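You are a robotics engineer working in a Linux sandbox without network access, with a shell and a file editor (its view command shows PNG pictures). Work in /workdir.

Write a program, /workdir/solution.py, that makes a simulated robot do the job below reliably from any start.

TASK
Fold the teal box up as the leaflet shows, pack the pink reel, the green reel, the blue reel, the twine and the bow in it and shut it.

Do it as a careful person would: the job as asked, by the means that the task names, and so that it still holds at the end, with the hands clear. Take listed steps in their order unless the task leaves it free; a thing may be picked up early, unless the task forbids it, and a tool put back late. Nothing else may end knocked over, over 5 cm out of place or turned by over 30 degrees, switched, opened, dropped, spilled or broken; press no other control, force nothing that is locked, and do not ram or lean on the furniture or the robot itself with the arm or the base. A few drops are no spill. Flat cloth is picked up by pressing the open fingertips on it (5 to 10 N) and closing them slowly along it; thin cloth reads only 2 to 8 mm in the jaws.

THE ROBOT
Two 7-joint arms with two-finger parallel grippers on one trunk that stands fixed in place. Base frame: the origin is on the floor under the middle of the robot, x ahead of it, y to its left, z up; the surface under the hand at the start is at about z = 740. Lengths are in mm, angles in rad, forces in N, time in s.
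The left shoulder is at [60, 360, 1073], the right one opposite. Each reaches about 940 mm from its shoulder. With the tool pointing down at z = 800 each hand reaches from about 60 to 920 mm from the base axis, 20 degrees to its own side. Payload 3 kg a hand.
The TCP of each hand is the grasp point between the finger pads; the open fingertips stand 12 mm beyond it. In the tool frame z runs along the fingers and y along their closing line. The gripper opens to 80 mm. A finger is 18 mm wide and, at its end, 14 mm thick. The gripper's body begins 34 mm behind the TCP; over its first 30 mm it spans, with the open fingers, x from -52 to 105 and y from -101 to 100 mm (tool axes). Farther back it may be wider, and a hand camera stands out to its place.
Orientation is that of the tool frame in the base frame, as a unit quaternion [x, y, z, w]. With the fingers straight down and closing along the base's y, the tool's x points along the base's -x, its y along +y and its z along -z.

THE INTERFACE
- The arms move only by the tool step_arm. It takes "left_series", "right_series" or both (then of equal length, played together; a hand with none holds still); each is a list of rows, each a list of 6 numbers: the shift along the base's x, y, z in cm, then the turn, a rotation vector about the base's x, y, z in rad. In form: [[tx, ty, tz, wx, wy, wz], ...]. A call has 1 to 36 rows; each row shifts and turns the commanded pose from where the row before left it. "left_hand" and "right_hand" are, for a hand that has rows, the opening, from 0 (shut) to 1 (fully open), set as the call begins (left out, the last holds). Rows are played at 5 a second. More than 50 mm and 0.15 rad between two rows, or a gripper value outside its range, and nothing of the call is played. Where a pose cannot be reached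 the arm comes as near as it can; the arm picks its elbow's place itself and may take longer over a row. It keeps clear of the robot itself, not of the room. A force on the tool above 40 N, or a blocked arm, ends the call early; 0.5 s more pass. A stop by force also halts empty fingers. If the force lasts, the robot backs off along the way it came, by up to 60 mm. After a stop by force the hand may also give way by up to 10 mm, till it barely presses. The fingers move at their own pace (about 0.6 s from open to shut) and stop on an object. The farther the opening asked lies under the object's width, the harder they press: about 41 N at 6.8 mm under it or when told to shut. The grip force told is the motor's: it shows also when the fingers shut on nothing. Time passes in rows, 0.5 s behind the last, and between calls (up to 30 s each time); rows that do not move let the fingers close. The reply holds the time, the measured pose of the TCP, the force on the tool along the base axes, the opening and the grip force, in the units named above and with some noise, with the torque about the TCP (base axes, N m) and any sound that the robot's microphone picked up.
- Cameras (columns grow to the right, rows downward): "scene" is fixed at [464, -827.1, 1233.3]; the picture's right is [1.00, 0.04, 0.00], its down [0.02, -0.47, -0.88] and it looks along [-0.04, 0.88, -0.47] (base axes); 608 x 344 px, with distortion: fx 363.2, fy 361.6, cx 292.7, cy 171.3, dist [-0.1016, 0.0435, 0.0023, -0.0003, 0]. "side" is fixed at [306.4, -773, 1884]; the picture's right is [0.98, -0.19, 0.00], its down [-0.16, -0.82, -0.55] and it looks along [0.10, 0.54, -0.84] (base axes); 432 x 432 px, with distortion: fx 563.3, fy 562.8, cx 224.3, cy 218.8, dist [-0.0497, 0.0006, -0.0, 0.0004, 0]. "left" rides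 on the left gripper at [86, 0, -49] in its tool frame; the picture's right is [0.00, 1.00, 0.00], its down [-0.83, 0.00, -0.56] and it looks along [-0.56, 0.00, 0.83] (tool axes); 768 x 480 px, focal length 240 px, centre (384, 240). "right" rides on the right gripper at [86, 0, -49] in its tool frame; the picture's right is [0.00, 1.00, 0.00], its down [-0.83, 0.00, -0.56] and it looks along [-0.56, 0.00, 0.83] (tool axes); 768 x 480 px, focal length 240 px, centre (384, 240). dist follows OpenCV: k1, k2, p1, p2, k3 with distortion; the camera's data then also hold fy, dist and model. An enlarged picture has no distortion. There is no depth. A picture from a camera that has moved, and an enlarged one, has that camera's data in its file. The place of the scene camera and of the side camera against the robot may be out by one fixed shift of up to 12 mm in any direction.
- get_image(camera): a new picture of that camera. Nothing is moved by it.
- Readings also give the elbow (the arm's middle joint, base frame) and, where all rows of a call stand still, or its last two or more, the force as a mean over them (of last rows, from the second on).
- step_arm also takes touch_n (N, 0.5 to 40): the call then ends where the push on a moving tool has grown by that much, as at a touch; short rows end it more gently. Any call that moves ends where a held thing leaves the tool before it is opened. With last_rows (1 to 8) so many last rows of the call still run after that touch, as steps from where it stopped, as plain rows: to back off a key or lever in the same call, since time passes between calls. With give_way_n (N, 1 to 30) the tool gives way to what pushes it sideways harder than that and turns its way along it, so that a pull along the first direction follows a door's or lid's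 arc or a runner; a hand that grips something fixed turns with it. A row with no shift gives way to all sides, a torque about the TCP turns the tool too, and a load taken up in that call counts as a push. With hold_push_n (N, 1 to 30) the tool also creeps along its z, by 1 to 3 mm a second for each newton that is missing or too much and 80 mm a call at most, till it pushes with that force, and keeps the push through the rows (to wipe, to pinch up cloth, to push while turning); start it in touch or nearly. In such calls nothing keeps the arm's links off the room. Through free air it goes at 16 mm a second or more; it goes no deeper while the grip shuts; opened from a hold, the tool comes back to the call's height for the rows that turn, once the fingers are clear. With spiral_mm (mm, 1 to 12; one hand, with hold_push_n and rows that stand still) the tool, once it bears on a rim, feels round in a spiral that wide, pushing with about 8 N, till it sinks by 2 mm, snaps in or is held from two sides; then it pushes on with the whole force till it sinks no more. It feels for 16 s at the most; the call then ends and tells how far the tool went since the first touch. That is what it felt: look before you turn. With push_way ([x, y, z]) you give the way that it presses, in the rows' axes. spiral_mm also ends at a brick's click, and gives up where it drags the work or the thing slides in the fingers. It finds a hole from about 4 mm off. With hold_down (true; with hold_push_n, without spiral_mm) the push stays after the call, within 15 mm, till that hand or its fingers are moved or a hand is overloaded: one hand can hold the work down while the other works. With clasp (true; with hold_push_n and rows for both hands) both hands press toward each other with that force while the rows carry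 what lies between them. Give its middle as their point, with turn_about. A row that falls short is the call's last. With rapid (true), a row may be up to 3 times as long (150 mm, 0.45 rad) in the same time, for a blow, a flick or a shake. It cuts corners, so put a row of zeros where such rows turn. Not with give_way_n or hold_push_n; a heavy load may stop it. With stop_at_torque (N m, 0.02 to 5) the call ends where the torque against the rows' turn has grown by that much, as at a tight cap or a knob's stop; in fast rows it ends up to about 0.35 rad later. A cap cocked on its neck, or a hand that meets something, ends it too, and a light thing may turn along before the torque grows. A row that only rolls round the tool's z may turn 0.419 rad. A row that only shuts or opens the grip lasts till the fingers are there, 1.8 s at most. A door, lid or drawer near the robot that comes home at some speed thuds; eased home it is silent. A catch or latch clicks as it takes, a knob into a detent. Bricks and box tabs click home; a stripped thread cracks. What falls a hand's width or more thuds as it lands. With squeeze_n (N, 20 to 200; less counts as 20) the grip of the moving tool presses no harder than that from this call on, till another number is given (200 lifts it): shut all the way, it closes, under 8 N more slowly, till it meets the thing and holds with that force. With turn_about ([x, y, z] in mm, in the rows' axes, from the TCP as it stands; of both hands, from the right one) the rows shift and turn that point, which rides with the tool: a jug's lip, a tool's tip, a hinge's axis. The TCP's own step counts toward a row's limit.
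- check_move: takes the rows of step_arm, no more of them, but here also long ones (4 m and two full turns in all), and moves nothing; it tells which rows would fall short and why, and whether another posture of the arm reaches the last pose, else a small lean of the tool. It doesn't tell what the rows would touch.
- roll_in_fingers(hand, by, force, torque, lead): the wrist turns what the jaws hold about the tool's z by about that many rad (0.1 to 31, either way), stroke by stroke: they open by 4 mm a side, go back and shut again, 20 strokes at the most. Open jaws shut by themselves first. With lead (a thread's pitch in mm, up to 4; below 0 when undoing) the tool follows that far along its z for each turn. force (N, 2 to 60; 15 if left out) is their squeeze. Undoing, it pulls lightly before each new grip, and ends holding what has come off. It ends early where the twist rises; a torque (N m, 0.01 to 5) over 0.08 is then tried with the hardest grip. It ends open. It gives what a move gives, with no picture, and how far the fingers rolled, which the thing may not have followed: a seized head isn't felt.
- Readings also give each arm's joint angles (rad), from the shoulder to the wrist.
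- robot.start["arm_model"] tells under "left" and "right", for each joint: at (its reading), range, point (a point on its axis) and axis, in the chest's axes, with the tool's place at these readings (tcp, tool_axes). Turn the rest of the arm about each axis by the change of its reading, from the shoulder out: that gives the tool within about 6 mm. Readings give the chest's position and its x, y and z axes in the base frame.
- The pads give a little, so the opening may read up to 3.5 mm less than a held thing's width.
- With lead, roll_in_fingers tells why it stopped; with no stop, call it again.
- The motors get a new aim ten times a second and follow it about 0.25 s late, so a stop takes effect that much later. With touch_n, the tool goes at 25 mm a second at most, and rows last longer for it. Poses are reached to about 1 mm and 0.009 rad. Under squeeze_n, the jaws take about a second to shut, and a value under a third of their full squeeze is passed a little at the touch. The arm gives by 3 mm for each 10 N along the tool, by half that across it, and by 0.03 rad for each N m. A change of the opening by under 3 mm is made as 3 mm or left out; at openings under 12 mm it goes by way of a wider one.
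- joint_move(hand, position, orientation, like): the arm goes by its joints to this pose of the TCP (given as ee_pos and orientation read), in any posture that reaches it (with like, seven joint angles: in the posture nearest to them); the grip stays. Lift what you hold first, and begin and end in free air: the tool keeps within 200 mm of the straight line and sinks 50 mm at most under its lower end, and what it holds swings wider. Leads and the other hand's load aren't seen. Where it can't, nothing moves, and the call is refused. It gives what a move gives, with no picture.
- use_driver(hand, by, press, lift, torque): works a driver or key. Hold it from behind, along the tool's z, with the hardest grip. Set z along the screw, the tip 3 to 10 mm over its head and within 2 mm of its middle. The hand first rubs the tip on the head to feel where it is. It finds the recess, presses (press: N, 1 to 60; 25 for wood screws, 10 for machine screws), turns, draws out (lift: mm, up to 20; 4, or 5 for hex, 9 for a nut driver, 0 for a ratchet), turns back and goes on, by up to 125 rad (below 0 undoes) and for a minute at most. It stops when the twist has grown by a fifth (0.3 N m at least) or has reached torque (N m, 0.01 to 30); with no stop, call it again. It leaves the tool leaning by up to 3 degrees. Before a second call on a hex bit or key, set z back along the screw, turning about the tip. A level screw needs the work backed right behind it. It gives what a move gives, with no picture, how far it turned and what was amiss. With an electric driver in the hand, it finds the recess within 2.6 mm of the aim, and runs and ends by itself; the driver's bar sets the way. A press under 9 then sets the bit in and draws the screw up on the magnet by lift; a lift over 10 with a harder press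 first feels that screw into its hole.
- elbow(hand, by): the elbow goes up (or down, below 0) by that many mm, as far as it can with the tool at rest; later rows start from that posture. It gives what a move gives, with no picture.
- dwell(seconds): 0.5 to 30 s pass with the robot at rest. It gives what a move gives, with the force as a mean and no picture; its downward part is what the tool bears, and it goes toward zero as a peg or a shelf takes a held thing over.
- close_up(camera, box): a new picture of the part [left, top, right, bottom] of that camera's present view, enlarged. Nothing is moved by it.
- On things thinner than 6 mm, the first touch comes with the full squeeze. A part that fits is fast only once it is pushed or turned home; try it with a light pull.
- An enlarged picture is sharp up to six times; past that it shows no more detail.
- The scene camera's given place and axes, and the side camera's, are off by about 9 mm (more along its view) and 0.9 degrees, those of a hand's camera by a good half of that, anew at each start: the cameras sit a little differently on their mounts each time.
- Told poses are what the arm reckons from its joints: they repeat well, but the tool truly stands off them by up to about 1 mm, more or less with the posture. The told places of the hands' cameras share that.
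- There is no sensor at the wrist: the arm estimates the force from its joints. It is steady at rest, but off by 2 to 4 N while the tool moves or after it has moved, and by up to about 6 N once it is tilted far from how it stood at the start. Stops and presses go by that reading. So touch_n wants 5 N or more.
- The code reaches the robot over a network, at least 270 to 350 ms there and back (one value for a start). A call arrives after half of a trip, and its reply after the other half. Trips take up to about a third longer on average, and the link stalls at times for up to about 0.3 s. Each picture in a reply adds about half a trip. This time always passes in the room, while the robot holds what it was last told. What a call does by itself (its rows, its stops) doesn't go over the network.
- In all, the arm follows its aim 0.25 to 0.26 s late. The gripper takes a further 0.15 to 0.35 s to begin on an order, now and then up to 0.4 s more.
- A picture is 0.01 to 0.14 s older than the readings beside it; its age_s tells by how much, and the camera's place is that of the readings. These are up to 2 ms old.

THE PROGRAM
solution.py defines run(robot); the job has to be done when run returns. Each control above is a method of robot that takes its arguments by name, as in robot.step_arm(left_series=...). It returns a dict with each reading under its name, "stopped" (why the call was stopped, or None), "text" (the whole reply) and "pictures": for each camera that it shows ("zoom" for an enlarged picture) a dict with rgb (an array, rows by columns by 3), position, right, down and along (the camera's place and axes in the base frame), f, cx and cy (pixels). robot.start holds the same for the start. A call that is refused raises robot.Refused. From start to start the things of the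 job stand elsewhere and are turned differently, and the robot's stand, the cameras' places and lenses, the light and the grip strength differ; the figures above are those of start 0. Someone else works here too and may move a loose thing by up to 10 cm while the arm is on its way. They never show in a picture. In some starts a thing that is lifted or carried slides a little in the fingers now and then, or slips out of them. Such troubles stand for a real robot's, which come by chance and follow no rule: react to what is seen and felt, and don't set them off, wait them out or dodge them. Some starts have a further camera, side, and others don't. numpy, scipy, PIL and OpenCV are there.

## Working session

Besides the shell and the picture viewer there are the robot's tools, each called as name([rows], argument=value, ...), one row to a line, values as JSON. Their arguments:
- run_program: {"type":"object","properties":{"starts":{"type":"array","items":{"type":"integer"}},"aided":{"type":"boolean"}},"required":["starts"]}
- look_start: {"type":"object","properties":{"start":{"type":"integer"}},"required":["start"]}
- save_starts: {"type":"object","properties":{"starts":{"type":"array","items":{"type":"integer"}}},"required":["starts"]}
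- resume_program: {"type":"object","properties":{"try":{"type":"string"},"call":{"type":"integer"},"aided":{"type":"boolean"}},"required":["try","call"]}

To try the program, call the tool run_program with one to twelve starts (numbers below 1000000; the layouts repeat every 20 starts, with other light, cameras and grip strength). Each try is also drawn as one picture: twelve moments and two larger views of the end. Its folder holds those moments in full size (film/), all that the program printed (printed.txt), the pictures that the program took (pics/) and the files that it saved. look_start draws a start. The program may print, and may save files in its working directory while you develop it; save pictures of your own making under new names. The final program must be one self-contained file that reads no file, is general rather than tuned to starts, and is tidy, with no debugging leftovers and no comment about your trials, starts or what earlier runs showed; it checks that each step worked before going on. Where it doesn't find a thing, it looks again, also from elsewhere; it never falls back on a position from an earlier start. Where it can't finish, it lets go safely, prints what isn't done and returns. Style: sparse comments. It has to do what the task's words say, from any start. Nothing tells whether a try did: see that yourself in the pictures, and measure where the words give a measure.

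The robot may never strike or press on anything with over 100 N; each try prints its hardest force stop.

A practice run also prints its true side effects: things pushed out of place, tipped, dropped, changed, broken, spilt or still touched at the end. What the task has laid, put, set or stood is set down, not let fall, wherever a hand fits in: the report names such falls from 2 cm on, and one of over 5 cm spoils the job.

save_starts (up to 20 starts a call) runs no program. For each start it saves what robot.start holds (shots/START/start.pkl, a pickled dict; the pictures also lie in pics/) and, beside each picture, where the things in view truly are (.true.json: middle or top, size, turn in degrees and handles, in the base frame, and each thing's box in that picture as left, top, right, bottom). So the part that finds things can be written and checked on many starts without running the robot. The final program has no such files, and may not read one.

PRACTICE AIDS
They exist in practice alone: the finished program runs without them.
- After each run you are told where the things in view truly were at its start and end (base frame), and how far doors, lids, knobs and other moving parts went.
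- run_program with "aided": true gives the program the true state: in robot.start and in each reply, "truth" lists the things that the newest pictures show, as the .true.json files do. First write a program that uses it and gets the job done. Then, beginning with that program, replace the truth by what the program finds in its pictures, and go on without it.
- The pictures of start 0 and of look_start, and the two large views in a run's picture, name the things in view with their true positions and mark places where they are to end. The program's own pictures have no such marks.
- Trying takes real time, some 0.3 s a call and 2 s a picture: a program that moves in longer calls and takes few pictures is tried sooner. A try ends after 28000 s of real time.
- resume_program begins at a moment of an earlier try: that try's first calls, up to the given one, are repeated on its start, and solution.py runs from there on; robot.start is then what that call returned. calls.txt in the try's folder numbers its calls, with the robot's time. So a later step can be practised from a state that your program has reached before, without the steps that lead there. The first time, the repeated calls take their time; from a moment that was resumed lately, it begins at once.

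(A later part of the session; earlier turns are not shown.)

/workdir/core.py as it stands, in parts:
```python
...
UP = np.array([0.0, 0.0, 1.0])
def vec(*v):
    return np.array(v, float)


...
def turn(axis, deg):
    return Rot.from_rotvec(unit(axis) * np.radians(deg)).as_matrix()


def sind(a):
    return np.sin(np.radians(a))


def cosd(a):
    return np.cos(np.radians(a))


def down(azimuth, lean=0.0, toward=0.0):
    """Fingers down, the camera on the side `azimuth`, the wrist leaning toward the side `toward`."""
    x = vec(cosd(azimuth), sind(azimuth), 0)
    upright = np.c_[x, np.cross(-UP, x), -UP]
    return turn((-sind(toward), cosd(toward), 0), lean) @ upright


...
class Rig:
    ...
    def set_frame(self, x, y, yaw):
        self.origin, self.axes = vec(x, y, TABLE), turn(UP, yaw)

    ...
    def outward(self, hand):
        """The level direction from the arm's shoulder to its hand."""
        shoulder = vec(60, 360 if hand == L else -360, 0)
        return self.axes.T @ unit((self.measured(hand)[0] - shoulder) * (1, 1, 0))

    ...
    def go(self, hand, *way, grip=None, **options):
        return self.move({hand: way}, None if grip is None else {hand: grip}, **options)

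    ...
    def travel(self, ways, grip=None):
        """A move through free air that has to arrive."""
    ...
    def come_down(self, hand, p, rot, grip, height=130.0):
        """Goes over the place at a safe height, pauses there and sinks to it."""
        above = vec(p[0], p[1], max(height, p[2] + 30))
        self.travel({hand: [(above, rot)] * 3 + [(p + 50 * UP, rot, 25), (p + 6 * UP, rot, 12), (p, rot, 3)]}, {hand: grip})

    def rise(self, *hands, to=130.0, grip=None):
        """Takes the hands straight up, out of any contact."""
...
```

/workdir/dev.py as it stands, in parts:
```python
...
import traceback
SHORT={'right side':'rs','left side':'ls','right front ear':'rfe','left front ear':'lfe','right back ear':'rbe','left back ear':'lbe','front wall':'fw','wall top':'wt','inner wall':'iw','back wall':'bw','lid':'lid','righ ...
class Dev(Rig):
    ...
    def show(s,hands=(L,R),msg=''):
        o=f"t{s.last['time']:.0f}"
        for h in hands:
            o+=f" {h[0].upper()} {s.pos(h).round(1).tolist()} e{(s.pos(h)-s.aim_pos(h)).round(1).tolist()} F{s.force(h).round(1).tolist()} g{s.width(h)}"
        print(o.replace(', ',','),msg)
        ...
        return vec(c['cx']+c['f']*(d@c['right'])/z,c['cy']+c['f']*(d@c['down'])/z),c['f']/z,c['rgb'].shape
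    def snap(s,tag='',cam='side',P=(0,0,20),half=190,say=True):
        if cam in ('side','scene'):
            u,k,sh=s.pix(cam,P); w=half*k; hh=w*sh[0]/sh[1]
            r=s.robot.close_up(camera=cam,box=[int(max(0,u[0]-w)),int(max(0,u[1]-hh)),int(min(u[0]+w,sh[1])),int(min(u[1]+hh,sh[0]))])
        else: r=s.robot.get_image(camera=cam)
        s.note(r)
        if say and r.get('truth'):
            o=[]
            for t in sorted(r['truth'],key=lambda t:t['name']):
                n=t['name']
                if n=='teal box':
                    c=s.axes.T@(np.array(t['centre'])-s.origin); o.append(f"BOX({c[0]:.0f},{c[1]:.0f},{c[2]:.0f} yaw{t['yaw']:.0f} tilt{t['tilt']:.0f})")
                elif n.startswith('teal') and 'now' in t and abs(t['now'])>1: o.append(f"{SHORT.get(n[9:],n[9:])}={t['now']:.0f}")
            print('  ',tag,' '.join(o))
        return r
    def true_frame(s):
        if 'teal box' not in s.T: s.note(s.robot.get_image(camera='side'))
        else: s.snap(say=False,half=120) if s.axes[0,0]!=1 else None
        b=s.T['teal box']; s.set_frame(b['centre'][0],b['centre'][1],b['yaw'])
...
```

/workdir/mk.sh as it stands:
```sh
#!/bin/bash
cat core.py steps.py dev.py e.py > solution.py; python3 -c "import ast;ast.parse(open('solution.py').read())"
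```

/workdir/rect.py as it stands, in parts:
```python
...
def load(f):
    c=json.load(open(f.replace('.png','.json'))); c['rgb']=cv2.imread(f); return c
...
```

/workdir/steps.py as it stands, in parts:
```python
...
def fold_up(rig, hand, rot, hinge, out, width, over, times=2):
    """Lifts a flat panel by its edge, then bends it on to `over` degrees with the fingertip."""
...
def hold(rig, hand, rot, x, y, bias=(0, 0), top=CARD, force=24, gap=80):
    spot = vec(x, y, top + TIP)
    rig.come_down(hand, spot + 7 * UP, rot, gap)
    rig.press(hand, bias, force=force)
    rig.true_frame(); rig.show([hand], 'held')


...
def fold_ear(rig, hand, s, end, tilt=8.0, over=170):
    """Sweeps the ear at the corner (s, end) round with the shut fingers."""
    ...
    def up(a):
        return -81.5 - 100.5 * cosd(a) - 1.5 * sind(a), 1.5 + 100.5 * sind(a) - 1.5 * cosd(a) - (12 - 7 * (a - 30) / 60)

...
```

View /workdir/pics/m.png

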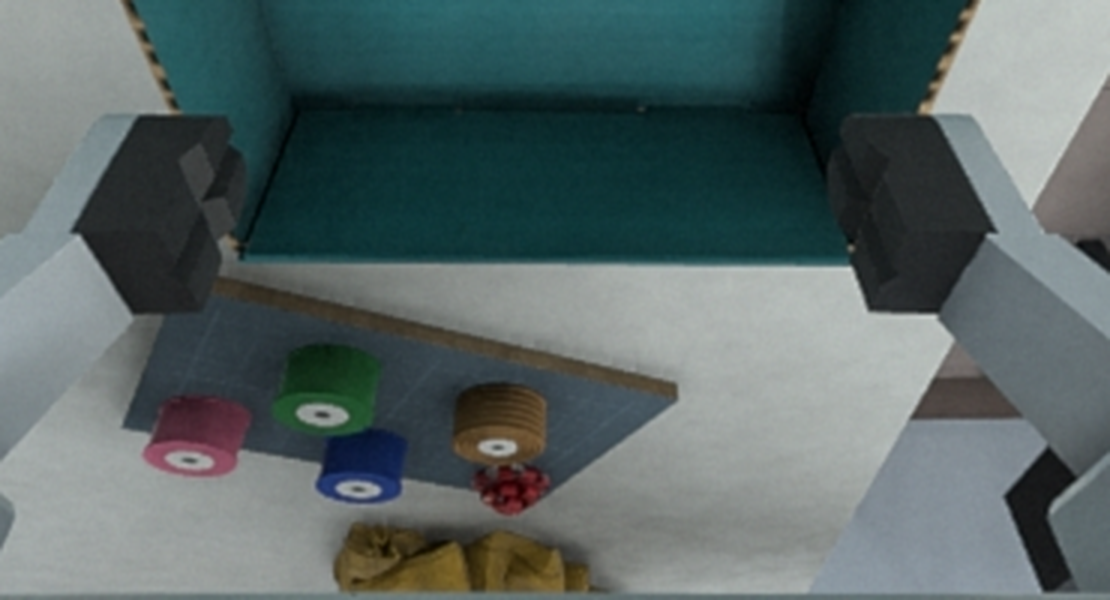

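```bash
cd /workdir && cat > e.py <<'E'
def main(g):
    g.true_frame()
    rot,x=down(180),-15
    p=vec(x,-78,22)
    g.come_down(L,p,rot,30)
    g.go(L,(p,rot,4),grip=0,rest=5)
    g.show([L]); g.snap('shut',P=(0,-80,20),half=130); print(g.last['text'])
    for a in (4,8,-4,8):
        g.go(L,(p-6*UP,down(180,a,90),2),rest=3)
        g.show([L]); g.snap(f'rock{a}',P=(0,-80,20),half=130)
    g.go(L,(p,rot),grip=30,rest=3); g.snap('open',P=(0,-80,20),half=130)
    g.rise(L); g.snap('free',half=150)
E
./mk.sh
```

```text
(no output)
```

resume_program(try="040_start2", call=128, aided=true)

```text
start 2: the program ran to its end; ended at 357 s after 16 calls; force stops 0; side effects: none; picture: runs/042_start2/film.png
truly, at the start (base frame, mm): teal box middle [528.0, -179.0, 741.0], turned 178.0 degrees; pink reel middle [709.0, 117.0, 757.0], turned 62.0 degrees; teal box inside top [528.0, -181.0, 743.0], turned 178.0 degrees; green reel middle [635.0, 66.0, 757.0], turned 62.0 degrees; blue reel middle [635.0, 157.0, 757.0], turned 62.0 degrees; twine middle [561.0, 106.0, 757.0], turned 62.0 degrees; bow middle [561.0, 196.0, 757.0], turned 62.0 degrees; teal box back wall middle [524.0, -284.0, 741.0], turned to -0.0 degrees (shut 90.0, open 0.0); teal box left back ear middle [634.0, -288.0, 741.0], turned to 0.0 degrees (shut 90.0, open 0.0); teal box left side middle [638.0, -183.0, 741.0], turned to 0.0 degrees (shut 90.0, open 0.0); yellow t-shirt middle [601.0, 409.0, 770.0], its own corners (two of the hem, then the upper outer ends) [[571.0, 397.0, 751.0], [596.0, 392.0, 741.0], [661.0, 324.0, 741.0], [578.0, 510.0, 742.0]], the middle of its top edge [647.0, 427.0, 742.0], 22% lying open; teal box lid middle [521.0, -384.0, 741.0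], turned to 0.0 degrees (shut 90.0, open 0.0); gift wrap work board middle [617.0, 121.0, 744.0], turned 62.0 degrees; teal box left lid wing middle [621.0, -391.0, 741.0], turned to 0.0 degrees (shut 90.0, open 0.0); teal box right back ear middle [415.0, -279.0, 741.0], turned to 0.0 degrees (shut 90.0, open 0.0); teal box right side middle [418.0, -175.0, 741.0], turned to 0.0 degrees (shut 90.0, open 0.0)
truly, at the end (base frame, mm): teal box middle [527.0, -180.0, 742.0], turned 178.0 degrees; pink reel middle [709.0, 117.0, 757.0], turned 62.0 degrees; teal box inside top [527.0, -182.0, 743.0], turned 178.0 degrees; green reel middle [635.0, 66.0, 757.0], turned 62.0 degrees; blue reel middle [635.0, 157.0, 757.0], turned 62.0 degrees; twine middle [561.0, 106.0, 757.0], turned 62.0 degrees; bow middle [561.0, 196.0, 757.0], turned 62.0 degrees; teal box wall top middle [530.0, -102.0, 789.0], turned to 79.8 degrees (shut 90.0, open 0.0); teal box inner wall middle [530.0, -105.0, 767.0], turned to 99.2 degrees (shut 90.0, open 0.0); teal box front wall middle [530.0, -98.0, 765.0], turned to 89.5 degrees (shut 90.0, open 0.0); teal box left front ear middle [588.0, -104.0, 766.0], turned to 89.6 degrees (shut 90.0, open 0.0); teal box left side middle [614.0, -183.0, 765.0], turned to 88.8 degrees (shut 90.0, open 0.0); teal box right side middle [441.0, -177.0, 765.0], turned to 88.8 degrees (shut 90.0, open 0.0); teal box back wall middle [524.0, -285.0, 742.0], turned to -0.0 degrees (shut 90.0, open 0.0); teal box left back ear middle [625.0, -284.0, 765.0], turned to -33.2 degrees (shut 90.0, open 0.0); teal box right back ear middle [422.0, -276.0, 765.0], turned to -35.3 degrees (shut 90.0, open 0.0)
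truly, parts that move: teal box back wall turns from 90 (shut) to 0 (open) degrees: -0 at the start, -1.6 to -0 on the way, -0 at the end; teal box left back ear turns from 90 (shut) to 0 (open) degrees: 0 at the start, -33.3 to 0 on the way, -33.2 at the end; teal box left side turns from 90 (shut) to 0 (open) degrees: 0 at the start, 0 to 88.8 on the way, 88.8 at the end; teal box lid turns from 90 (shut) to 0 (open) degrees: 0 at the start, 0 to 0 on the way, 0 at the end; teal box left lid wing turns from 90 (shut) to 0 (open) degrees: 0 at the start, 0 to 0 on the way, 0 at the end; teal box right back ear turns from 90 (shut) to 0 (open) degrees: 0 at the start, -35.3 to 0 on the way, -35.3 at the end; teal box right side turns from 90 (shut) to 0 (open) degrees: 0 at the start, 0 to 88.8 on the way, 88.8 at the end; teal box wall top turns from 90 (shut) to 0 (open) degrees: 69.9 at the start, 69.9 to 80.2 on the way, 79.8 at the end
t341 L [-15.8,-77.9,22.3] e[-0.8,0.1,0.3] F[0.8,-0.6,2.5] g9.2 
   shut BOX(-0,1,2 yaw178 tilt0) fw=90 iw=108 lbe=-33 ls=88 rbe=-35 rs=88 wt=72
time: 340.6
left_ee_pos: [545.5, -100.7, 762.3]
left_orientation: [1.0, -0.017, -0.001, -0.001]
left_force: [-0.8, 0.6, 2.5]
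left_mean force: [-0.82, 0.68, 2.61]
left_torque: [-0.04, -0.1, -0.04]
left_grip_width: 9.2
left_gripper_force: 38.5
left_joint angles: [0.281, 0.927, 0.539, 1.653, -0.648, 0.749, -2.042]
left_elbow: [331.9, 238.1, 1205.7]
right_ee_pos: [417.7, -424.2, 989.8]
right_orientation: [0.019, 1.0, -0.003, 0.0]
right_force: [-1.2, 0.0, 0.9]
right_mean force: [-1.21, -0.09, 0.96]
right_torque: [-0.03, -0.29, 0.14]
right_grip_width: 79.9
right_gripper_force: 0.1
right_joint angles: [-0.159, -0.456, -0.017, 2.761, -0.019, 0.834, -0.126]
right_elbow: [-4.0, -351.0, 1393.0]
left joints allow a turn about the tool's z of: [1.745, -4.887]
chest position: [0.2, 0.0, 1072.9]
chest axes: [[1.0, 0.0, 0.0], [0.0, 1.0, 0.0], [0.0, 0.0, 1.0]]
t344 L [-16.4,-77.0,22.1] e[-1.4,1.0,6.1] F[1.7,-1.0,9.9] g9.5 
   rock4 BOX(-1,1,1 yaw178 tilt0) fw=90 iw=105 lbe=-33 ls=89 rbe=-35 rs=89 wt=75
t346 L [-17.0,-76.4,21.7] e[-2.0,1.6,5.7] F[-1.3,-0.4,8.4] g10.5 
   rock8 BOX(-1,2,1 yaw178 tilt0) fw=90 iw=101 lbe=-33 ls=89 rbe=-35 rs=89 wt=79
t348 L [-16.5,-77.5,21.8] e[-1.5,0.5,5.8] F[2.5,1.2,9.8] g9.2 
   rock-4 BOX(-0,2,6 yaw178 tilt3) bw=-2 fw=90 iw=104 lbe=-33 ls=89 rbe=-35 rs=89 wt=77
t351 L [-16.3,-76.4,21.0] e[-1.3,1.6,5.0] F[1.4,1.2,7.2] g10.2 heard: click, click
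t351 L [-16.3,-76.4,21.0] e[-1.3,1.6,5.0] F[1.4,1.2,7.2] g10.2 
   rock8 BOX(-0,2,1 yaw178 tilt0) fw=90 iw=100 lbe=-33 ls=89 rbe=-35 rs=89 wt=80
   open BOX(-0,2,2 yaw178 tilt0) fw=90 iw=99 lbe=-33 ls=89 rbe=-35 rs=89 wt=80
   free BOX(-0,2,2 yaw178 tilt0) fw=90 iw=99 lbe=-33 ls=89 rbe=-35 rs=89 wt=80
```

```bash
cd /workdir
python3 - <<'E'
import json,glob,pickle
for s in range(20):
    T={}
    for f in glob.glob(f'shots/{s}/pics/*.true.json'):
        j=json.load(open(f))
        for t in (j if isinstance(j,list) else j.get('things',[])): T[t['name']]=t
    b=T['teal box']; o=f"{s:2d} box {b['centre'][:2]} {b['yaw']:.0f}"
    for n,t in T.items():
        if 'board' in n: o+=f" board {t['centre'][:2]} {t['yaw']:.0f}"
        elif 'leaf' in n.lower(): o+=f" leaflet {t['centre'][:2]} {t.get('yaw')}"
    o+=' | '+', '.join(f"{n} {[int(v) for v in t['centre'][:2]]}" for n,t in T.items() if not any(k in n for k in ('teal','board','reel','twine','bow','leaf')) and 'centre' in t)
    print(o.replace('.0',''))
E
```

```text
 0 box [425, -58] -162 leaflet [735, 32] -72 board [412, 276] -168 | 
 1 box [550, -258] -174 board [711, 55] -8 | 
 2 box [528, -179] 178 board [617, 121] 62 | yellow t-shirt [601, 409]
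 3 box [490, -158] 146 board [483, 196] 121 leaflet [838, -109] -85 | 
 4 box [536, -190] 147 board [634, 186] 153 | 
 5 box [437, 6] 177 leaflet [716, -120] -96 | yellow t-shirt [501, 609]
 6 box [565, -247] 141 | 
 7 box [539, -32] -163 | 
 8 box [421, -28] -175 | yellow t-shirt [502, 609]
 9 box [642, -219] 156 | 
10 box [490, -217] 161 board [542, 225] -143 leaflet [868, -169] -107 | yellow t-shirt [601, 509]
11 box [591, -224] 178 board [487, 164] -162 | yellow t-shirt [601, 509]
12 box [465, -273] -168 board [585, 117] -50 leaflet [773, -290] -97 | yellow t-shirt [501, 459]
13 box [546, -307] -163 board [627, 81] 2 leaflet [867, -245] -93 | 
14 box [537, -229] 143 | 
15 box [523, -173] 173 leaflet [845, -255] -90 board [612, 193] 52 | 
16 box [442, -223] 179 board [539, 92] -77 | yellow t-shirt [552, 459]
17 box [420, -117] 176 leaflet [674, -229] -88 board [575, 247] -78 | yellow t-shirt [502, 559]
18 box [565, -206] -171 leaflet [822, -312] -86 | yellow t-shirt [601, 459]
19 box [437, -295] 166 leaflet [743, -363] -99 board [422, 39] -109 | 
```

View /workdir/pics/top.png

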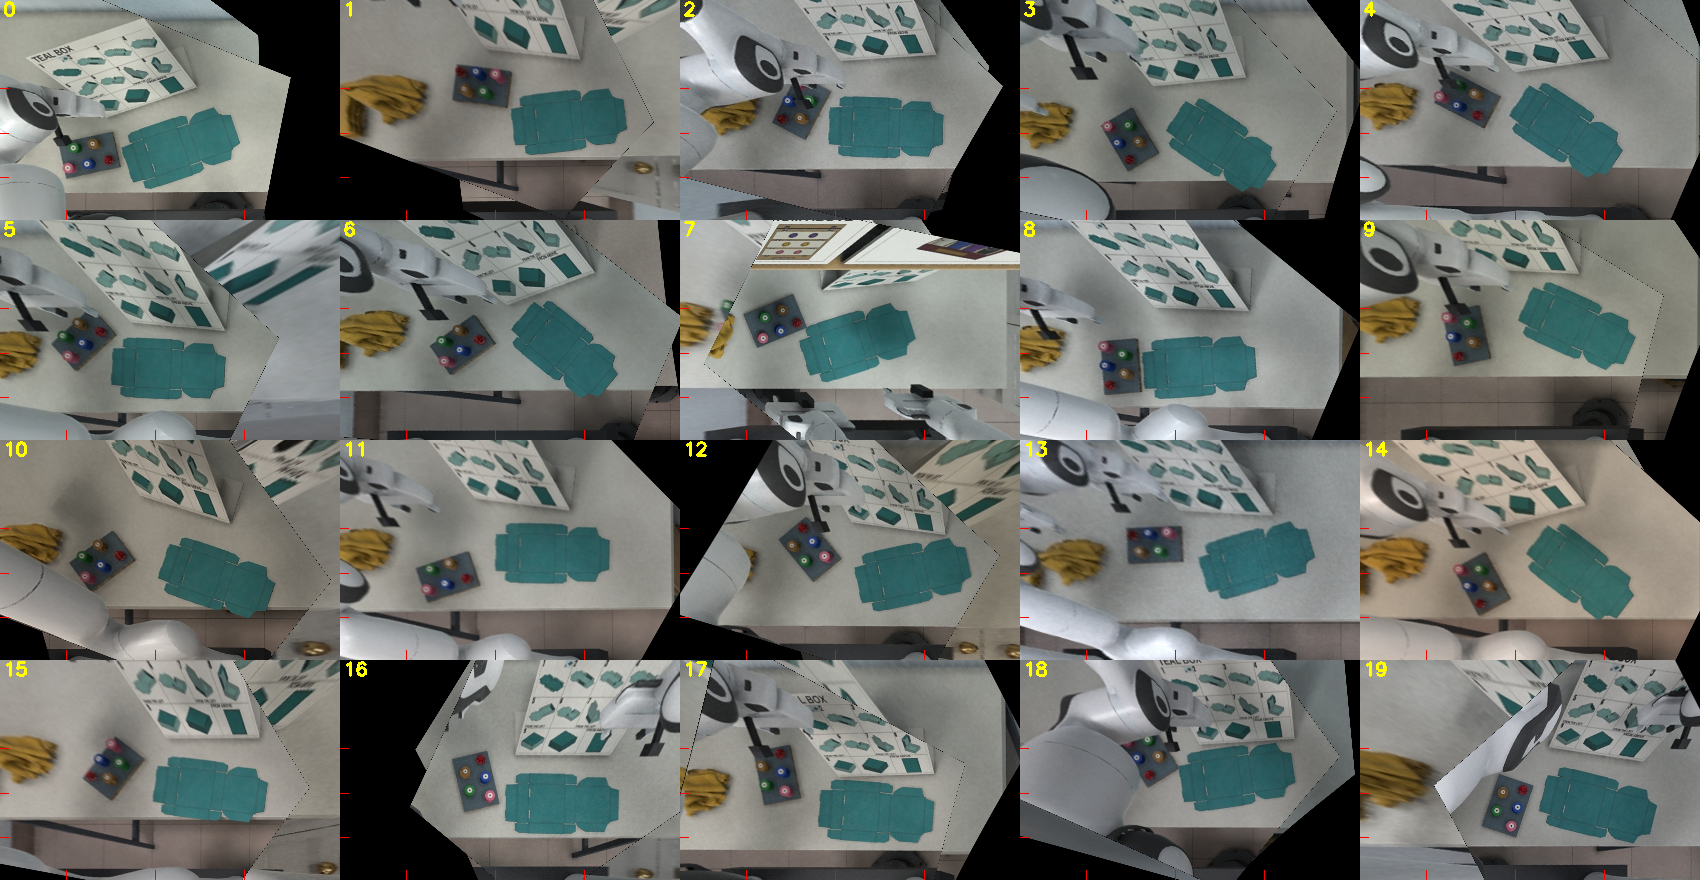

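View /workdir/pics/blank.png

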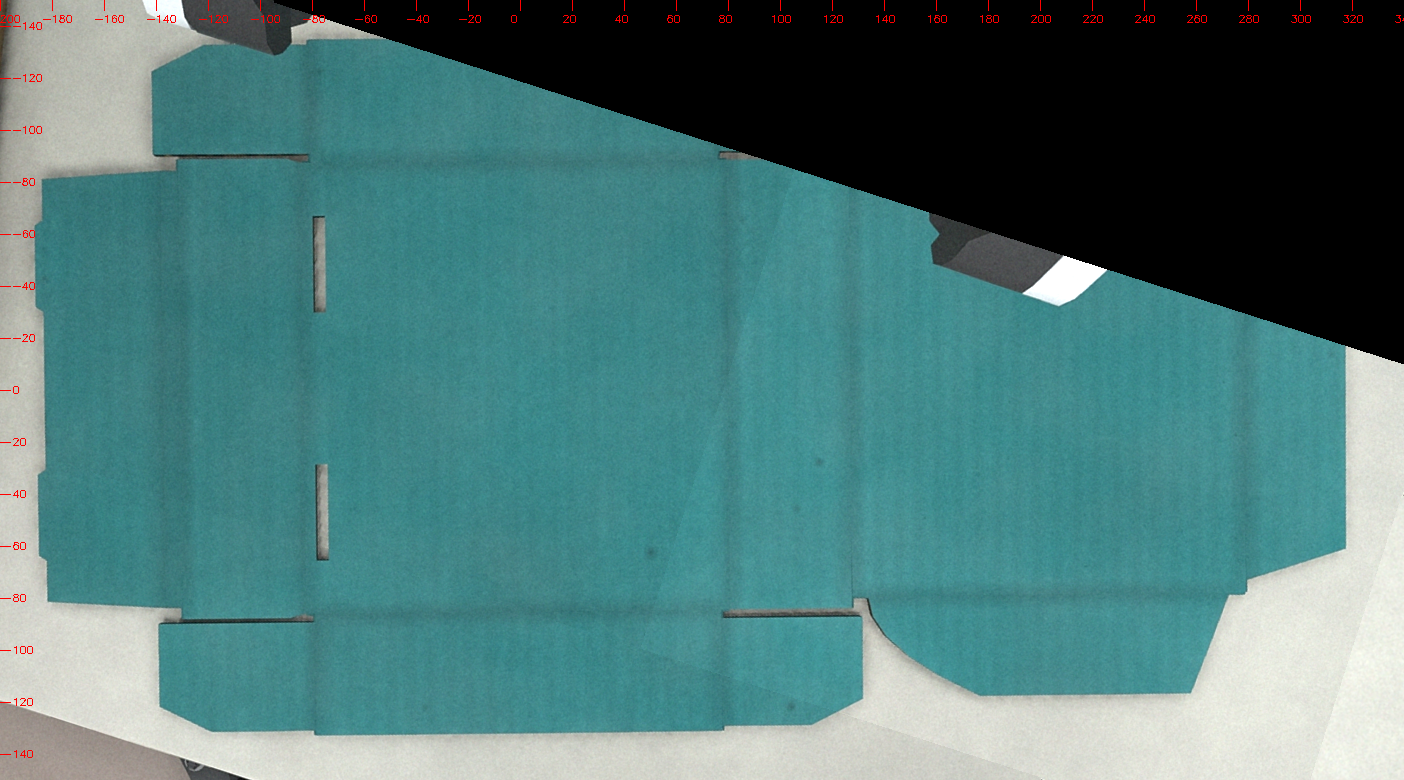

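```bash
cd /workdir
cat >> steps.py <<'E'


def slide_tray(rig, x, y, yaw):
    rot, p = down(180), vec(-15, -78, 30)
    rig.come_down(L, p, rot, 30)
    rig.go(L, (p, rot), grip=0, rest=5)
    rig.set_frame(x, y, yaw)
    rig.go(L, (p + 0.5 * UP, rot, 10), rest=2)
    rig.go(L, (p, rot), grip=30, rest=4)
    rig.rise(L)


def fold_flap(rig):
    hold(rig, L, down(180), -35, 135, (0, 1.5))
    fold_up(rig, R, down(0), vec(52, 281, 0), vec(0, 1, 0), 38, 120, 1)
    rig.snap('rest')
    rig.rise(R)
    rig.rise(L)


def fold_wings(rig):
    hold(rig, L, down(-90), 0, 146, gap=70)
    for s in (1, -1):
        fold_up(rig, R, down(90), vec(82.6 * s, 248, 0), vec(s, 0, 0), 36.4, 176, 2)
        rig.snap('rest')
        rig.rise(R)
    rig.rise(L)


def fold_back_ears(rig):
    hold(rig, L, down(-90), 0, -78, top=51.5)
    for s in (1, -1):
        fold_ear(rig, R, s, 1, tilt=1.5)
        rig.snap('rest')
E
python3 - <<'E'
d=open('dev.py').read()
d=d.replace("def snap(s,tag='',cam='side',P=(0,0,20),half=190,say=True):","focus=(0,0,20)\n    def snap(s,tag='',cam='side',P=None,half=190,say=True):\n        P=s.focus if P is None else P")
d=d.replace("else: s.snap(say=False,half=120) if","else: s.snap(say=False,half=120,P=(0,0,20)) if")
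d=d.replace("'left lid wing':'lw'","'left lid wing':'lw','lid flap':'fl'")
open('dev.py','w').write(d)
E
cat > e.py <<'E'
def main(g):
    g.true_frame()
    slide_tray(g,482,-120,180); g.true_frame()
    g.focus=(0,220,20)
    g.travel({L:[(vec(-35,135,130),down(180))],R:[(vec(52,340,130),down(0))]})
    fold_flap(g); g.true_frame()
    g.travel({L:[(vec(0,110,130),down(-90))],R:[(vec(52,330,130),down(0)),(vec(130,270,130),down(90))]})
    fold_wings(g); g.true_frame()
    g.focus=(0,100,20)
    fold_back_ears(g)
E
./mk.sh; tail -1 runs/042_start2/calls.txt
```

```text
144 356.4 s close_up
```

resume_program(try="042_start2", call=144, aided=true)

```text
start 2: the program ran to its end; ended at 438 s after 33 calls; force stops 0; side effects: rb box lid is still touched; picture: runs/043_start2/film.png
truly, at the start (base frame, mm): teal box middle [528.0, -179.0, 741.0], turned 178.0 degrees; pink reel middle [709.0, 117.0, 757.0], turned 62.0 degrees; teal box inside top [528.0, -181.0, 743.0], turned 178.0 degrees; green reel middle [635.0, 66.0, 757.0], turned 62.0 degrees; blue reel middle [635.0, 157.0, 757.0], turned 62.0 degrees; twine middle [561.0, 106.0, 757.0], turned 62.0 degrees; bow middle [561.0, 196.0, 757.0], turned 62.0 degrees; teal box back wall middle [524.0, -284.0, 741.0], turned to -0.0 degrees (shut 90.0, open 0.0); teal box left back ear middle [634.0, -288.0, 741.0], turned to 0.0 degrees (shut 90.0, open 0.0); teal box left side middle [638.0, -183.0, 741.0], turned to 0.0 degrees (shut 90.0, open 0.0); yellow t-shirt middle [601.0, 409.0, 770.0], its own corners (two of the hem, then the upper outer ends) [[571.0, 397.0, 751.0], [596.0, 392.0, 741.0], [661.0, 324.0, 741.0], [578.0, 510.0, 742.0]], the middle of its top edge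 [647.0, 427.0, 742.0], 22% lying open; teal box lid middle [521.0, -384.0, 741.0], turned to 0.0 degrees (shut 90.0, open 0.0); gift wrap work board middle [617.0, 121.0, 744.0], turned 62.0 degrees; teal box left lid wing middle [621.0, -391.0, 741.0], turned to 0.0 degrees (shut 90.0, open 0.0); teal box right back ear middle [415.0, -279.0, 741.0], turned to 0.0 degrees (shut 90.0, open 0.0); teal box right side middle [418.0, -175.0, 741.0], turned to 0.0 degrees (shut 90.0, open 0.0)
truly, at the end (base frame, mm): teal box middle [485.0, -121.0, 742.0], turned 180.0 degrees; pink reel middle [709.0, 117.0, 757.0], turned 62.0 degrees; teal box inside top [485.0, -123.0, 743.0], turned 180.0 degrees; green reel middle [635.0, 66.0, 757.0], turned 62.0 degrees; blue reel middle [635.0, 157.0, 757.0], turned 62.0 degrees; twine middle [561.0, 106.0, 757.0], turned 62.0 degrees; bow middle [561.0, 196.0, 757.0], turned 62.0 degrees; teal box back wall middle [485.0, -226.0, 741.0], turned to -0.0 degrees (shut 90.0, open 0.0); teal box lid middle [484.0, -326.0, 741.0], turned to 0.0 degrees (shut 90.0, open 0.0); teal box right lid wing middle [384.0, -329.0, 742.0], turned to 0.1 degrees (shut 90.0, open 0.0); teal box left back ear middle [586.0, -222.0, 765.0], turned to -33.2 degrees (shut 90.0, open 0.0); teal box right back ear middle [382.0, -221.0, 765.0], turned to -35.3 degrees (shut 90.0, open 0.0); teal box left lid wing middle [584.0, -330.0, 742.0], turned to 0.1 degrees (shut 90.0, open 0.0); teal box lid flap middle [484.0, -411.0, 759.0], turned to 63.4 degrees (shut 90.0, open 0.0); teal box left side middle [572.0, -121.0, 765.0], turned to 88.8 degrees (shut 90.0, open 0.0); teal box right side middle [398.0, -121.0, 765.0], turned to 88.8 degrees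 (shut 90.0, open 0.0)
truly, parts that move: teal box back wall turns from 90 (shut) to 0 (open) degrees: -0 at the start, -1.6 to -0 on the way, -0 at the end; teal box left back ear turns from 90 (shut) to 0 (open) degrees: 0 at the start, -33.3 to 0 on the way, -33.2 at the end; teal box left side turns from 90 (shut) to 0 (open) degrees: 0 at the start, 0 to 88.8 on the way, 88.8 at the end; teal box lid turns from 90 (shut) to 0 (open) degrees: 0 at the start, 0 to 0.1 on the way, 0 at the end; teal box left lid wing turns from 90 (shut) to 0 (open) degrees: 0 at the start, 0 to 0.1 on the way, 0.1 at the end; teal box right back ear turns from 90 (shut) to 0 (open) degrees: 0 at the start, -35.3 to 0 on the way, -35.3 at the end; teal box right side turns from 90 (shut) to 0 (open) degrees: 0 at the start, 0 to 88.8 on the way, 88.8 at the end; teal box wall top turns from 90 (shut) to 0 (open) degrees: 69.9 at the start, 69.9 to 80.2 on the way, 80 at the end
t383 L [-34.5,136.0,14.8] e[-2.4,1.5,-0.4] F[4.3,-4.9,25.2] g79.9 held
t399 R [52.4,333.3,12.2] e[0.4,3.4,-0.2] F[0.2,11.1,1.9] g0.0 pushed [ 52.  333.9  12.4]
t404 R [53.0,317.7,42.5] e[1.0,3.2,1.0] F[4.0,10.6,5.4] g0.0 lifted
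t412 R [51.5,280.2,38.1] e[-0.5,0.6,-1.1] F[-0.5,5.1,-1.2] g0.0 
   max BOX(-2,-1,1 yaw180 tilt0) lbe=-33 ls=89 fl=121 rbe=-35 rs=89
   rest BOX(-2,-1,1 yaw180 tilt0) lbe=-33 ls=89 fl=63 rbe=-35 rs=89
t434 L [-0.4,145.4,15.0] e[-2.2,3.2,-0.4] F[0.6,-2.7,22.4] g70.0 held
t437 R [136.3,248.4,72.1] e[-0.7,0.4,56.1] F[0.5,0.1,1.4] g0.0 out of reachright hand out of reach, approached as far as the arm can: row 6 (row 6: joint 4 at its end (1 is at the shoulder); short by 5.0 mm and 0.0 rad)
t438 R [136.4,248.7,70.4] e[-0.6,0.7,54.4] F[0.3,0.2,1.1] g0.0 out of reachright hand out of reach, approached as far as the arm can: row 2 (row 2: the arm would meet the robot's body; short by 3.0 mm and 0.0 rad)
TROUBLE an arm did not get where it was sent ['    ~~~~~~~~~~~~~^^^^^^^^^^^^^^^^^^^^^^^^^^^^^^', '    self.travel({hand: [(above, rot)] * 3 + [(p + 50 * UP, rot, 25), (p + 6 * UP, rot, 12), (p, rot, 3)]}, {hand: grip})', '  File "solution.py", line 139, in travel']
```

```bash
cd /workdir
cat > e.py <<'E'
def main(g):
    g.true_frame()
    g.travel({L:[(vec(0,-250,200),down(180))]})
    for hand,sy in ((R,-360),(L,360)):
      for ang,az in ((0,90),(-30,90),(30,90),(0,0)) if hand==R else ((-50,-90),):
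        o=[]
        for r in ((270,285,300,315,330,345) if hand==R else (760,775,790,805,820)):
            p=vec(60+r*cosd(ang),sy+r*sind(ang),753); rot=turn(UP,180)@down(az)
            p0,r0=g.aim[hand]
            rows=[np.r_[(p+100*UP-p0)/10,Rot.from_matrix(rot@r0.T).as_rotvec()].tolist(),[0,0,-5,0,0,0],[0,0,-5,0,0,0]]
            t=g.robot.check_move(**{hand+'_series':rows})
            o.append(f"{r}:{t.get(hand+' hand would fall short','ok')}"[:60])
        print(hand,ang,az,o)
    slide_tray(g,522,-110,180); g.true_frame()
    g.focus=(0,220,20)
    g.travel({L:[(vec(-35,135,130),down(180))],R:[(vec(52,340,130),down(0))]})
    fold_flap(g); g.true_frame()
    g.travel({L:[(vec(0,110,130),down(-90))],R:[(vec(52,330,130),down(0)),(vec(130,270,130),down(90))]})
    fold_wings(g); g.true_frame()
    g.focus=(0,100,20)
    fold_back_ears(g)
E
./mk.sh
```

```text
(no output)
```

resume_program(try="042_start2", call=144, aided=true)

```text
start 2: the program ran to its end; ended at 494 s after 75 calls; force stops 1, the hardest at 94 N; side effects: rb box lid is still touched; picture: runs/044_start2/film.png
truly, at the start (base frame, mm): teal box middle [528.0, -179.0, 741.0], turned 178.0 degrees; pink reel middle [709.0, 117.0, 757.0], turned 62.0 degrees; teal box inside top [528.0, -181.0, 743.0], turned 178.0 degrees; green reel middle [635.0, 66.0, 757.0], turned 62.0 degrees; blue reel middle [635.0, 157.0, 757.0], turned 62.0 degrees; twine middle [561.0, 106.0, 757.0], turned 62.0 degrees; bow middle [561.0, 196.0, 757.0], turned 62.0 degrees; teal box back wall middle [524.0, -284.0, 741.0], turned to -0.0 degrees (shut 90.0, open 0.0); teal box left back ear middle [634.0, -288.0, 741.0], turned to 0.0 degrees (shut 90.0, open 0.0); teal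 box left side middle [638.0, -183.0, 741.0], turned to 0.0 degrees (shut 90.0, open 0.0); yellow t-shirt middle [601.0, 409.0, 770.0], its own corners (two of the hem, then the upper outer ends) [[571.0, 397.0, 751.0], [596.0, 392.0, 741.0], [661.0, 324.0, 741.0], [578.0, 510.0, 742.0]], the middle of its top edge [647.0, 427.0, 742.0], 22% lying open; teal box lid middle [521.0, -384.0, 741.0], turned to 0.0 degrees (shut 90.0, open 0.0); gift wrap work board middle [617.0, 121.0, 744.0], turned 62.0 degrees; teal box left lid wing middle [621.0, -391.0, 741.0], turned to 0.0 degrees (shut 90.0, open 0.0); teal box right back ear middle [415.0, -279.0, 741.0], turned to 0.0 degrees (shut 90.0, open 0.0); teal box right side middle [418.0, -175.0, 741.0], turned to 0.0 degrees (shut 90.0, open 0.0)
truly, at the end (base frame, mm): teal box middle [523.0, -111.0, 741.0], turned -180.0 degrees; pink reel middle [709.0, 117.0, 757.0], turned 62.0 degrees; teal box inside top [523.0, -113.0, 743.0], turned -180.0 degrees; green reel middle [635.0, 66.0, 757.0], turned 62.0 degrees; blue reel middle [635.0, 157.0, 757.0], turned 62.0 degrees; twine middle [561.0, 106.0, 757.0], turned 62.0 degrees; bow middle [561.0, 196.0, 757.0], turned 62.0 degrees; teal box back wall middle [524.0, -217.0, 741.0], turned to -0.0 degrees (shut 90.0, open 0.0); teal box lid middle [525.0, -317.0, 741.0], turned to 0.0 degrees (shut 90.0, open 0.0); teal box right lid wing middle [444.0, -320.0, 760.0], turned to 95.1 degrees (shut 90.0, open 0.0); teal box left back ear middle [625.0, -211.0, 765.0], turned to -33.2 degrees (shut 90.0, open 0.0); teal box right back ear middle [421.0, -212.0, 765.0], turned to -35.3 degrees (shut 90.0, open 0.0); teal box left lid wing middle [625.0, -319.0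, 742.0], turned to 0.4 degrees (shut 90.0, open 0.0); teal box lid flap middle [525.0, -401.0, 759.0], turned to 63.9 degrees (shut 90.0, open 0.0); teal box left side middle [610.0, -111.0, 765.0], turned to 88.8 degrees (shut 90.0, open 0.0); teal box right side middle [436.0, -112.0, 765.0], turned to 88.8 degrees (shut 90.0, open 0.0)
truly, parts that move: teal box back wall turns from 90 (shut) to 0 (open) degrees: -0 at the start, -0.2 to -0 on the way, -0 at the end; teal box left back ear turns from 90 (shut) to 0 (open) degrees: 0 at the start, -33.2 to 0 on the way, -33.2 at the end; teal box left side turns from 90 (shut) to 0 (open) degrees: 0 at the start, 0 to 88.8 on the way, 88.8 at the end; teal box lid turns from 90 (shut) to 0 (open) degrees: 0 at the start, 0 to 0.1 on the way, 0 at the end; teal box left lid wing turns from 90 (shut) to 0 (open) degrees: 0 at the start, 0 to 0.4 on the way, 0.4 at the end; teal box right back ear turns from 90 (shut) to 0 (open) degrees: 0 at the start, -35.3 to 0 on the way, -35.3 at the end; teal box right side turns from 90 (shut) to 0 (open) degrees: 0 at the start, 0 to 88.8 on the way, 88.8 at the end; teal box wall top turns from 90 (shut) to 0 (open) degrees: 79.8 at the start, 79.8 to 80.2 on the way, 80 at the end
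right 0 90 ['270:ok', '285:ok', '300:ok', '315:ok', '330:ok', '345:ok']
right -30 90 ['270:ok', '285:ok', '300:ok', '315:ok', '330:ok', '345:ok']
right 30 90 ['270:ok', '285:ok', '300:ok', '315:ok', '330:ok', '345:ok']
right 0 0 ['270:ok', '285:ok', '300:ok', '315:ok', '330:ok', '345:ok']
left -50 -90 ['760:ok', '775:ok', '790:ok', '805:row 3 (row 3: the arm is stretched; short by 30.0 mm and', '820:row 1, 2, 3 (row 1: the arm is stretched; short by 15.0 ']
t396 L [-34.8,135.3,14.9] e[-1.9,1.1,-0.1] F[4.2,-8.0,23.4] g79.9 held
t412 R [52.3,333.4,12.5] e[0.3,3.3,0.0] F[-0.5,11.1,1.9] g0.0 pushed [ 52.  334.1  12.5]
t418 R [52.7,317.6,43.3] e[0.7,2.9,1.7] F[4.9,10.9,6.0] g0.0 lifted
t425 R [51.5,280.2,38.1] e[-0.5,0.4,-1.1] F[0.2,4.6,-0.9] g0.0 
   max BOX(-1,0,1 yaw180 tilt0) lbe=-33 ls=89 fl=122 rbe=-35 rs=89
   rest BOX(-1,0,1 yaw180 tilt0) lbe=-33 ls=89 fl=64 rbe=-35 rs=89
t449 L [0.1,146.2,14.9] e[-1.8,2.2,-0.4] F[3.9,-3.5,23.7] g70.4 held
t463 R [134.0,249.2,12.7] e[2.1,1.0,-0.7] F[7.3,1.1,2.8] g0.0 pushed [135.9 248.2  13.4]
t469 R [120.0,249.2,40.2] e[2.9,1.0,-1.1] F[10.2,2.4,3.5] g0.0 lifted
t477 R [68.1,248.0,17.8] e[-2.0,-0.2,2.3] F[-1.9,-1.5,9.2] g0.0 
   max BOX(0,-1,2 yaw-179 tilt0) lbe=-33 ls=89 fl=64 rbe=-35 rw=172 rs=89
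   rest BOX(0,-1,2 yaw-180 tilt0) lbe=-33 ls=89 fl=64 rbe=-35 rw=95 rs=89
t494 R [-137.4,249.9,112.4] e[-0.4,1.9,96.4] F[0.2,0.0,1.6] g0.0 stopped in row 12 (left hand): the force on the tool passed its limit at 94 N (the readings are from after the stop) (hand on the other arm); the commanded poseright hand out of reach, approached as far as the arm can: row 11 (row 11: the arm would meet the other arm; short by 11.0 mm and 0.0 rad) the left wrist leant on something, up to 25 N
TROUBLE an arm did not get where it was sent ['    ~~~~~~~~~~~~~^^^^^^^^^^^^^^^^^^^^^^^^^^^^^^', '    self.travel({hand: [(above, rot)] * 3 + [(p + 50 * UP, rot, 25), (p + 6 * UP, rot, 12), (p, rot, 3)]}, {hand: grip})', '  File "solution.py", line 139, in travel']
```

```bash
cd /workdir
python3 - <<'E'
import pickle,numpy as np
s=pickle.load(open('shots/2/start.pkl','rb'))
print([k for k in s])
for h in ('left','right'):
    m=s['arm_model'][h]
    print({k:v for k,v in m.items() if k!='joints'} if isinstance(m,dict) else '')
    for j in m['joints']: print(j)
print(s['chest position'],s['chest axes'])
for i in range(20):
    s=pickle.load(open(f'shots/{i}/start.pkl','rb')); print(i,s['chest position'],s['left_ee_pos'],s['right_ee_pos'],list(s['pictures']),np.round(s['arm_model']['right']['joints'][1]['point']))
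E
```

```text
['stopped', 'text', 'time', 'left_ee_pos', 'left_orientation', 'left_force', 'left_torque', 'left_grip_width', 'left_gripper_force', 'left_joint angles', 'left_elbow', 'right_ee_pos', 'right_orientation', 'right_force', 'right_torque', 'right_grip_width', 'right_gripper_force', 'right_joint angles', 'right_elbow', 'chest position', 'chest axes', 'pictures', 'arm_model']
{'at': [0.12601, -0.26389, 0.13666, 2.62201, 0.05079, 0.78226, 0.22253], 'range': [[-2.86234, 2.86234], [-1.72788, 1.72788], [-2.86234, 2.86234], [0.10472, 3.03687], [-2.86234, 2.86234], [-0.57596, 3.12414], [-3.64774, 2.07694]], 'point': [[60.0, 360.0, 0.0], [60.0, 360.0, 0.0], [-21.8, 370.4, 305.1], [55.1, 349.3, 326.4], [375.1, 272.7, 111.9], [375.1, 272.7, 111.9], [460.9, 253.4, 4.9]], 'axis': [[0.0, 0.0, -1.0], [0.1256, 0.9921, 0.0], [0.2587, -0.0328, -0.9654], [0.255, 0.9663, 0.0355], [-0.6872, 0.1552, 0.7097], [0.2201, 0.9755, -0.0002], [0.0004, 0.0001, 1.0]], 'slides': [False, False, False, False, False, False, False], 'tcp': [460.9, 253.3, -95.1], 'tool_axes': [[-1.0, -0.0006, 0.0004], [-0.0006, 1.0, -0.0001], [-0.0004, -0.0001, -1.0]]}Traceback (most recent call last):
  File "<stdin>", line 7, in <module>
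KeyError: 'joints'
```

```bash
cd /workdir && python3 - <<'E'
import pickle,numpy as np
s=pickle.load(open('shots/2/start.pkl','rb'))
print(s['arm_model']['right'], s['right_ee_pos'])
for i in range(20):
    s=pickle.load(open(f'shots/{i}/start.pkl','rb')); print(i,s['chest position'],s['left_ee_pos'],s['right_ee_pos'],len(s['pictures']),np.round(s['arm_model']['right']['point'][1]),np.round(s['pictures']['scene']['position']))
E
```

```text
{'at': [0.15045, 0.00716, 0.07732, 2.22704, 0.0, 0.90809, 0.22777], 'range': [[-2.86234, 2.86234], [-1.72788, 1.72788], [-2.86234, 2.86234], [0.10472, 3.03687], [-2.86234, 2.86234], [-0.57596, 3.12414], [-3.64774, 2.07694]], 'point': [[60.0, -360.0, 0.0], [60.0, -360.0, 0.0], [62.2, -359.7, 316.0], [142.6, -341.0, 315.4], [486.8, -261.1, 143.9], [486.8, -261.1, 143.9], [572.4, -241.2, 36.9]], 'axis': [[0.0, 0.0, 1.0], [-0.1499, 0.9887, 0.0], [0.0071, 0.0011, 1.0], [-0.2258, 0.9742, 0.0006], [0.7675, 0.1783, -0.6158], [-0.2258, 0.9742, 0.0006], [-0.0009, 0.0004, -1.0]], 'slides': [False, False, False, False, False, False, False], 'tcp': [572.4, -241.2, -63.1], 'tool_axes': [[-1.0, 0.0, 0.0009], [0.0, 1.0, 0.0004], [-0.0009, 0.0004, -1.0]]} [572.6, -241.1, 1009.8]
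0 [0.0, 0.1, 1073.0] [380.5, 421.4, 1079.0] [513.4, -2.5, 1062.6] 4 [  60. -360.    0.] [ 464. -827. 1233.]
1 [-0.2, -0.1, 1073.0] [532.7, 127.5, 1024.4] [598.1, -250.8, 1035.4] 4 [  60. -360.    0.] [ 479.  610. 1123.]
2 [0.2, 0.0, 1072.9] [460.8, 253.6, 977.8] [572.6, -241.1, 1009.8] 4 [  60. -360.    0.] [ 353. -934. 1072.]
3 [-0.2, -0.1, 1073.1] [488.0, 250.4, 1001.0] [600.4, -106.8, 1067.7] 4 [  60. -360.    0.] [  164. -1239.  1111.]
4 [-0.1, 0.1, 1073.0] [513.3, 290.8, 1060.9] [592.6, -241.5, 1047.1] 4 [  60. -360.    0.] [ 204. -851. 1281.]
5 [-0.0, -0.1, 1073.0] [437.7, 500.2, 1011.0] [483.4, -42.7, 982.8] 4 [  60. -360.    0.] [  45. 1232. 1164.]
6 [-0.1, -0.0, 1073.0] [507.7, 248.5, 1068.6] [566.9, -294.4, 999.5] 4 [  60. -360.    0.] [  691. -1345.  1313.]
7 [0.0, -0.0, 1073.0] [510.0, 370.2, 1078.9] [482.8, -49.5, 991.0] 4 [  60. -360.    0.] [ 341. -795. 1142.]
8 [-0.1, -0.0, 1073.1] [509.5, 454.3, 1007.2] [483.0, 45.7, 973.6] 4 [  60. -360.    0.] [ 282. -781. 1210.]
9 [0.0, 0.1, 1072.9] [503.1, 237.6, 1077.7] [642.7, -211.2, 1011.0] 4 [  60. -360.    0.] [  108. -1284.  1188.]
10 [-0.0, 0.1, 1073.0] [583.9, 376.0, 973.9] [671.6, -193.7, 1078.5] 4 [  60. -360.    0.] [ 162. 1104. 1173.]
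11 [-0.0, -0.1, 1073.0] [557.1, 264.9, 1019.9] [562.7, -126.3, 1053.9] 4 [  60. -360.    0.] [ 192. -958. 1110.]
12 [0.1, -0.1, 1072.8] [630.8, 243.9, 998.4] [579.5, -246.1, 1040.8] 4 [  60. -360.    0.] [ 262.  682. 1111.]
13 [0.1, -0.1, 1073.0] [518.3, 144.9, 990.5] [614.1, -269.9, 1019.5] 4 [  60. -360.    0.] [  -96. -1216.  1359.]
14 [0.1, 0.0, 1073.0] [478.1, 227.9, 1059.9] [517.0, -194.2, 978.8] 4 [  60. -360.    0.] [ 168. -927. 1121.]
15 [0.0, -0.1, 1073.0] [537.4, 261.0, 1040.7] [647.3, -174.6, 1030.2] 4 [  60. -360.    0.] [  95.  608. 1212.]
16 [-0.1, -0.1, 1073.1] [546.4, 225.7, 1059.1] [465.3, -253.4, 1081.9] 4 [  60. -360.    0.] [ 134.  611. 1158.]
17 [0.0, -0.1, 1073.0] [546.3, 322.6, 1061.0] [588.3, -114.5, 1049.5] 4 [  60. -360.    0.] [  -46. -1108.  1297.]
18 [0.1, -0.1, 1073.1] [542.6, 322.4, 982.8] [641.4, -205.9, 992.1] 4 [  60. -360.    0.] [ -35. -794. 1114.]
19 [0.1, -0.0, 1072.9] [556.8, 144.9, 1015.3] [587.6, -373.4, 988.7] 4 [  60. -360.    0.] [   69. -1039.  1097.]
```

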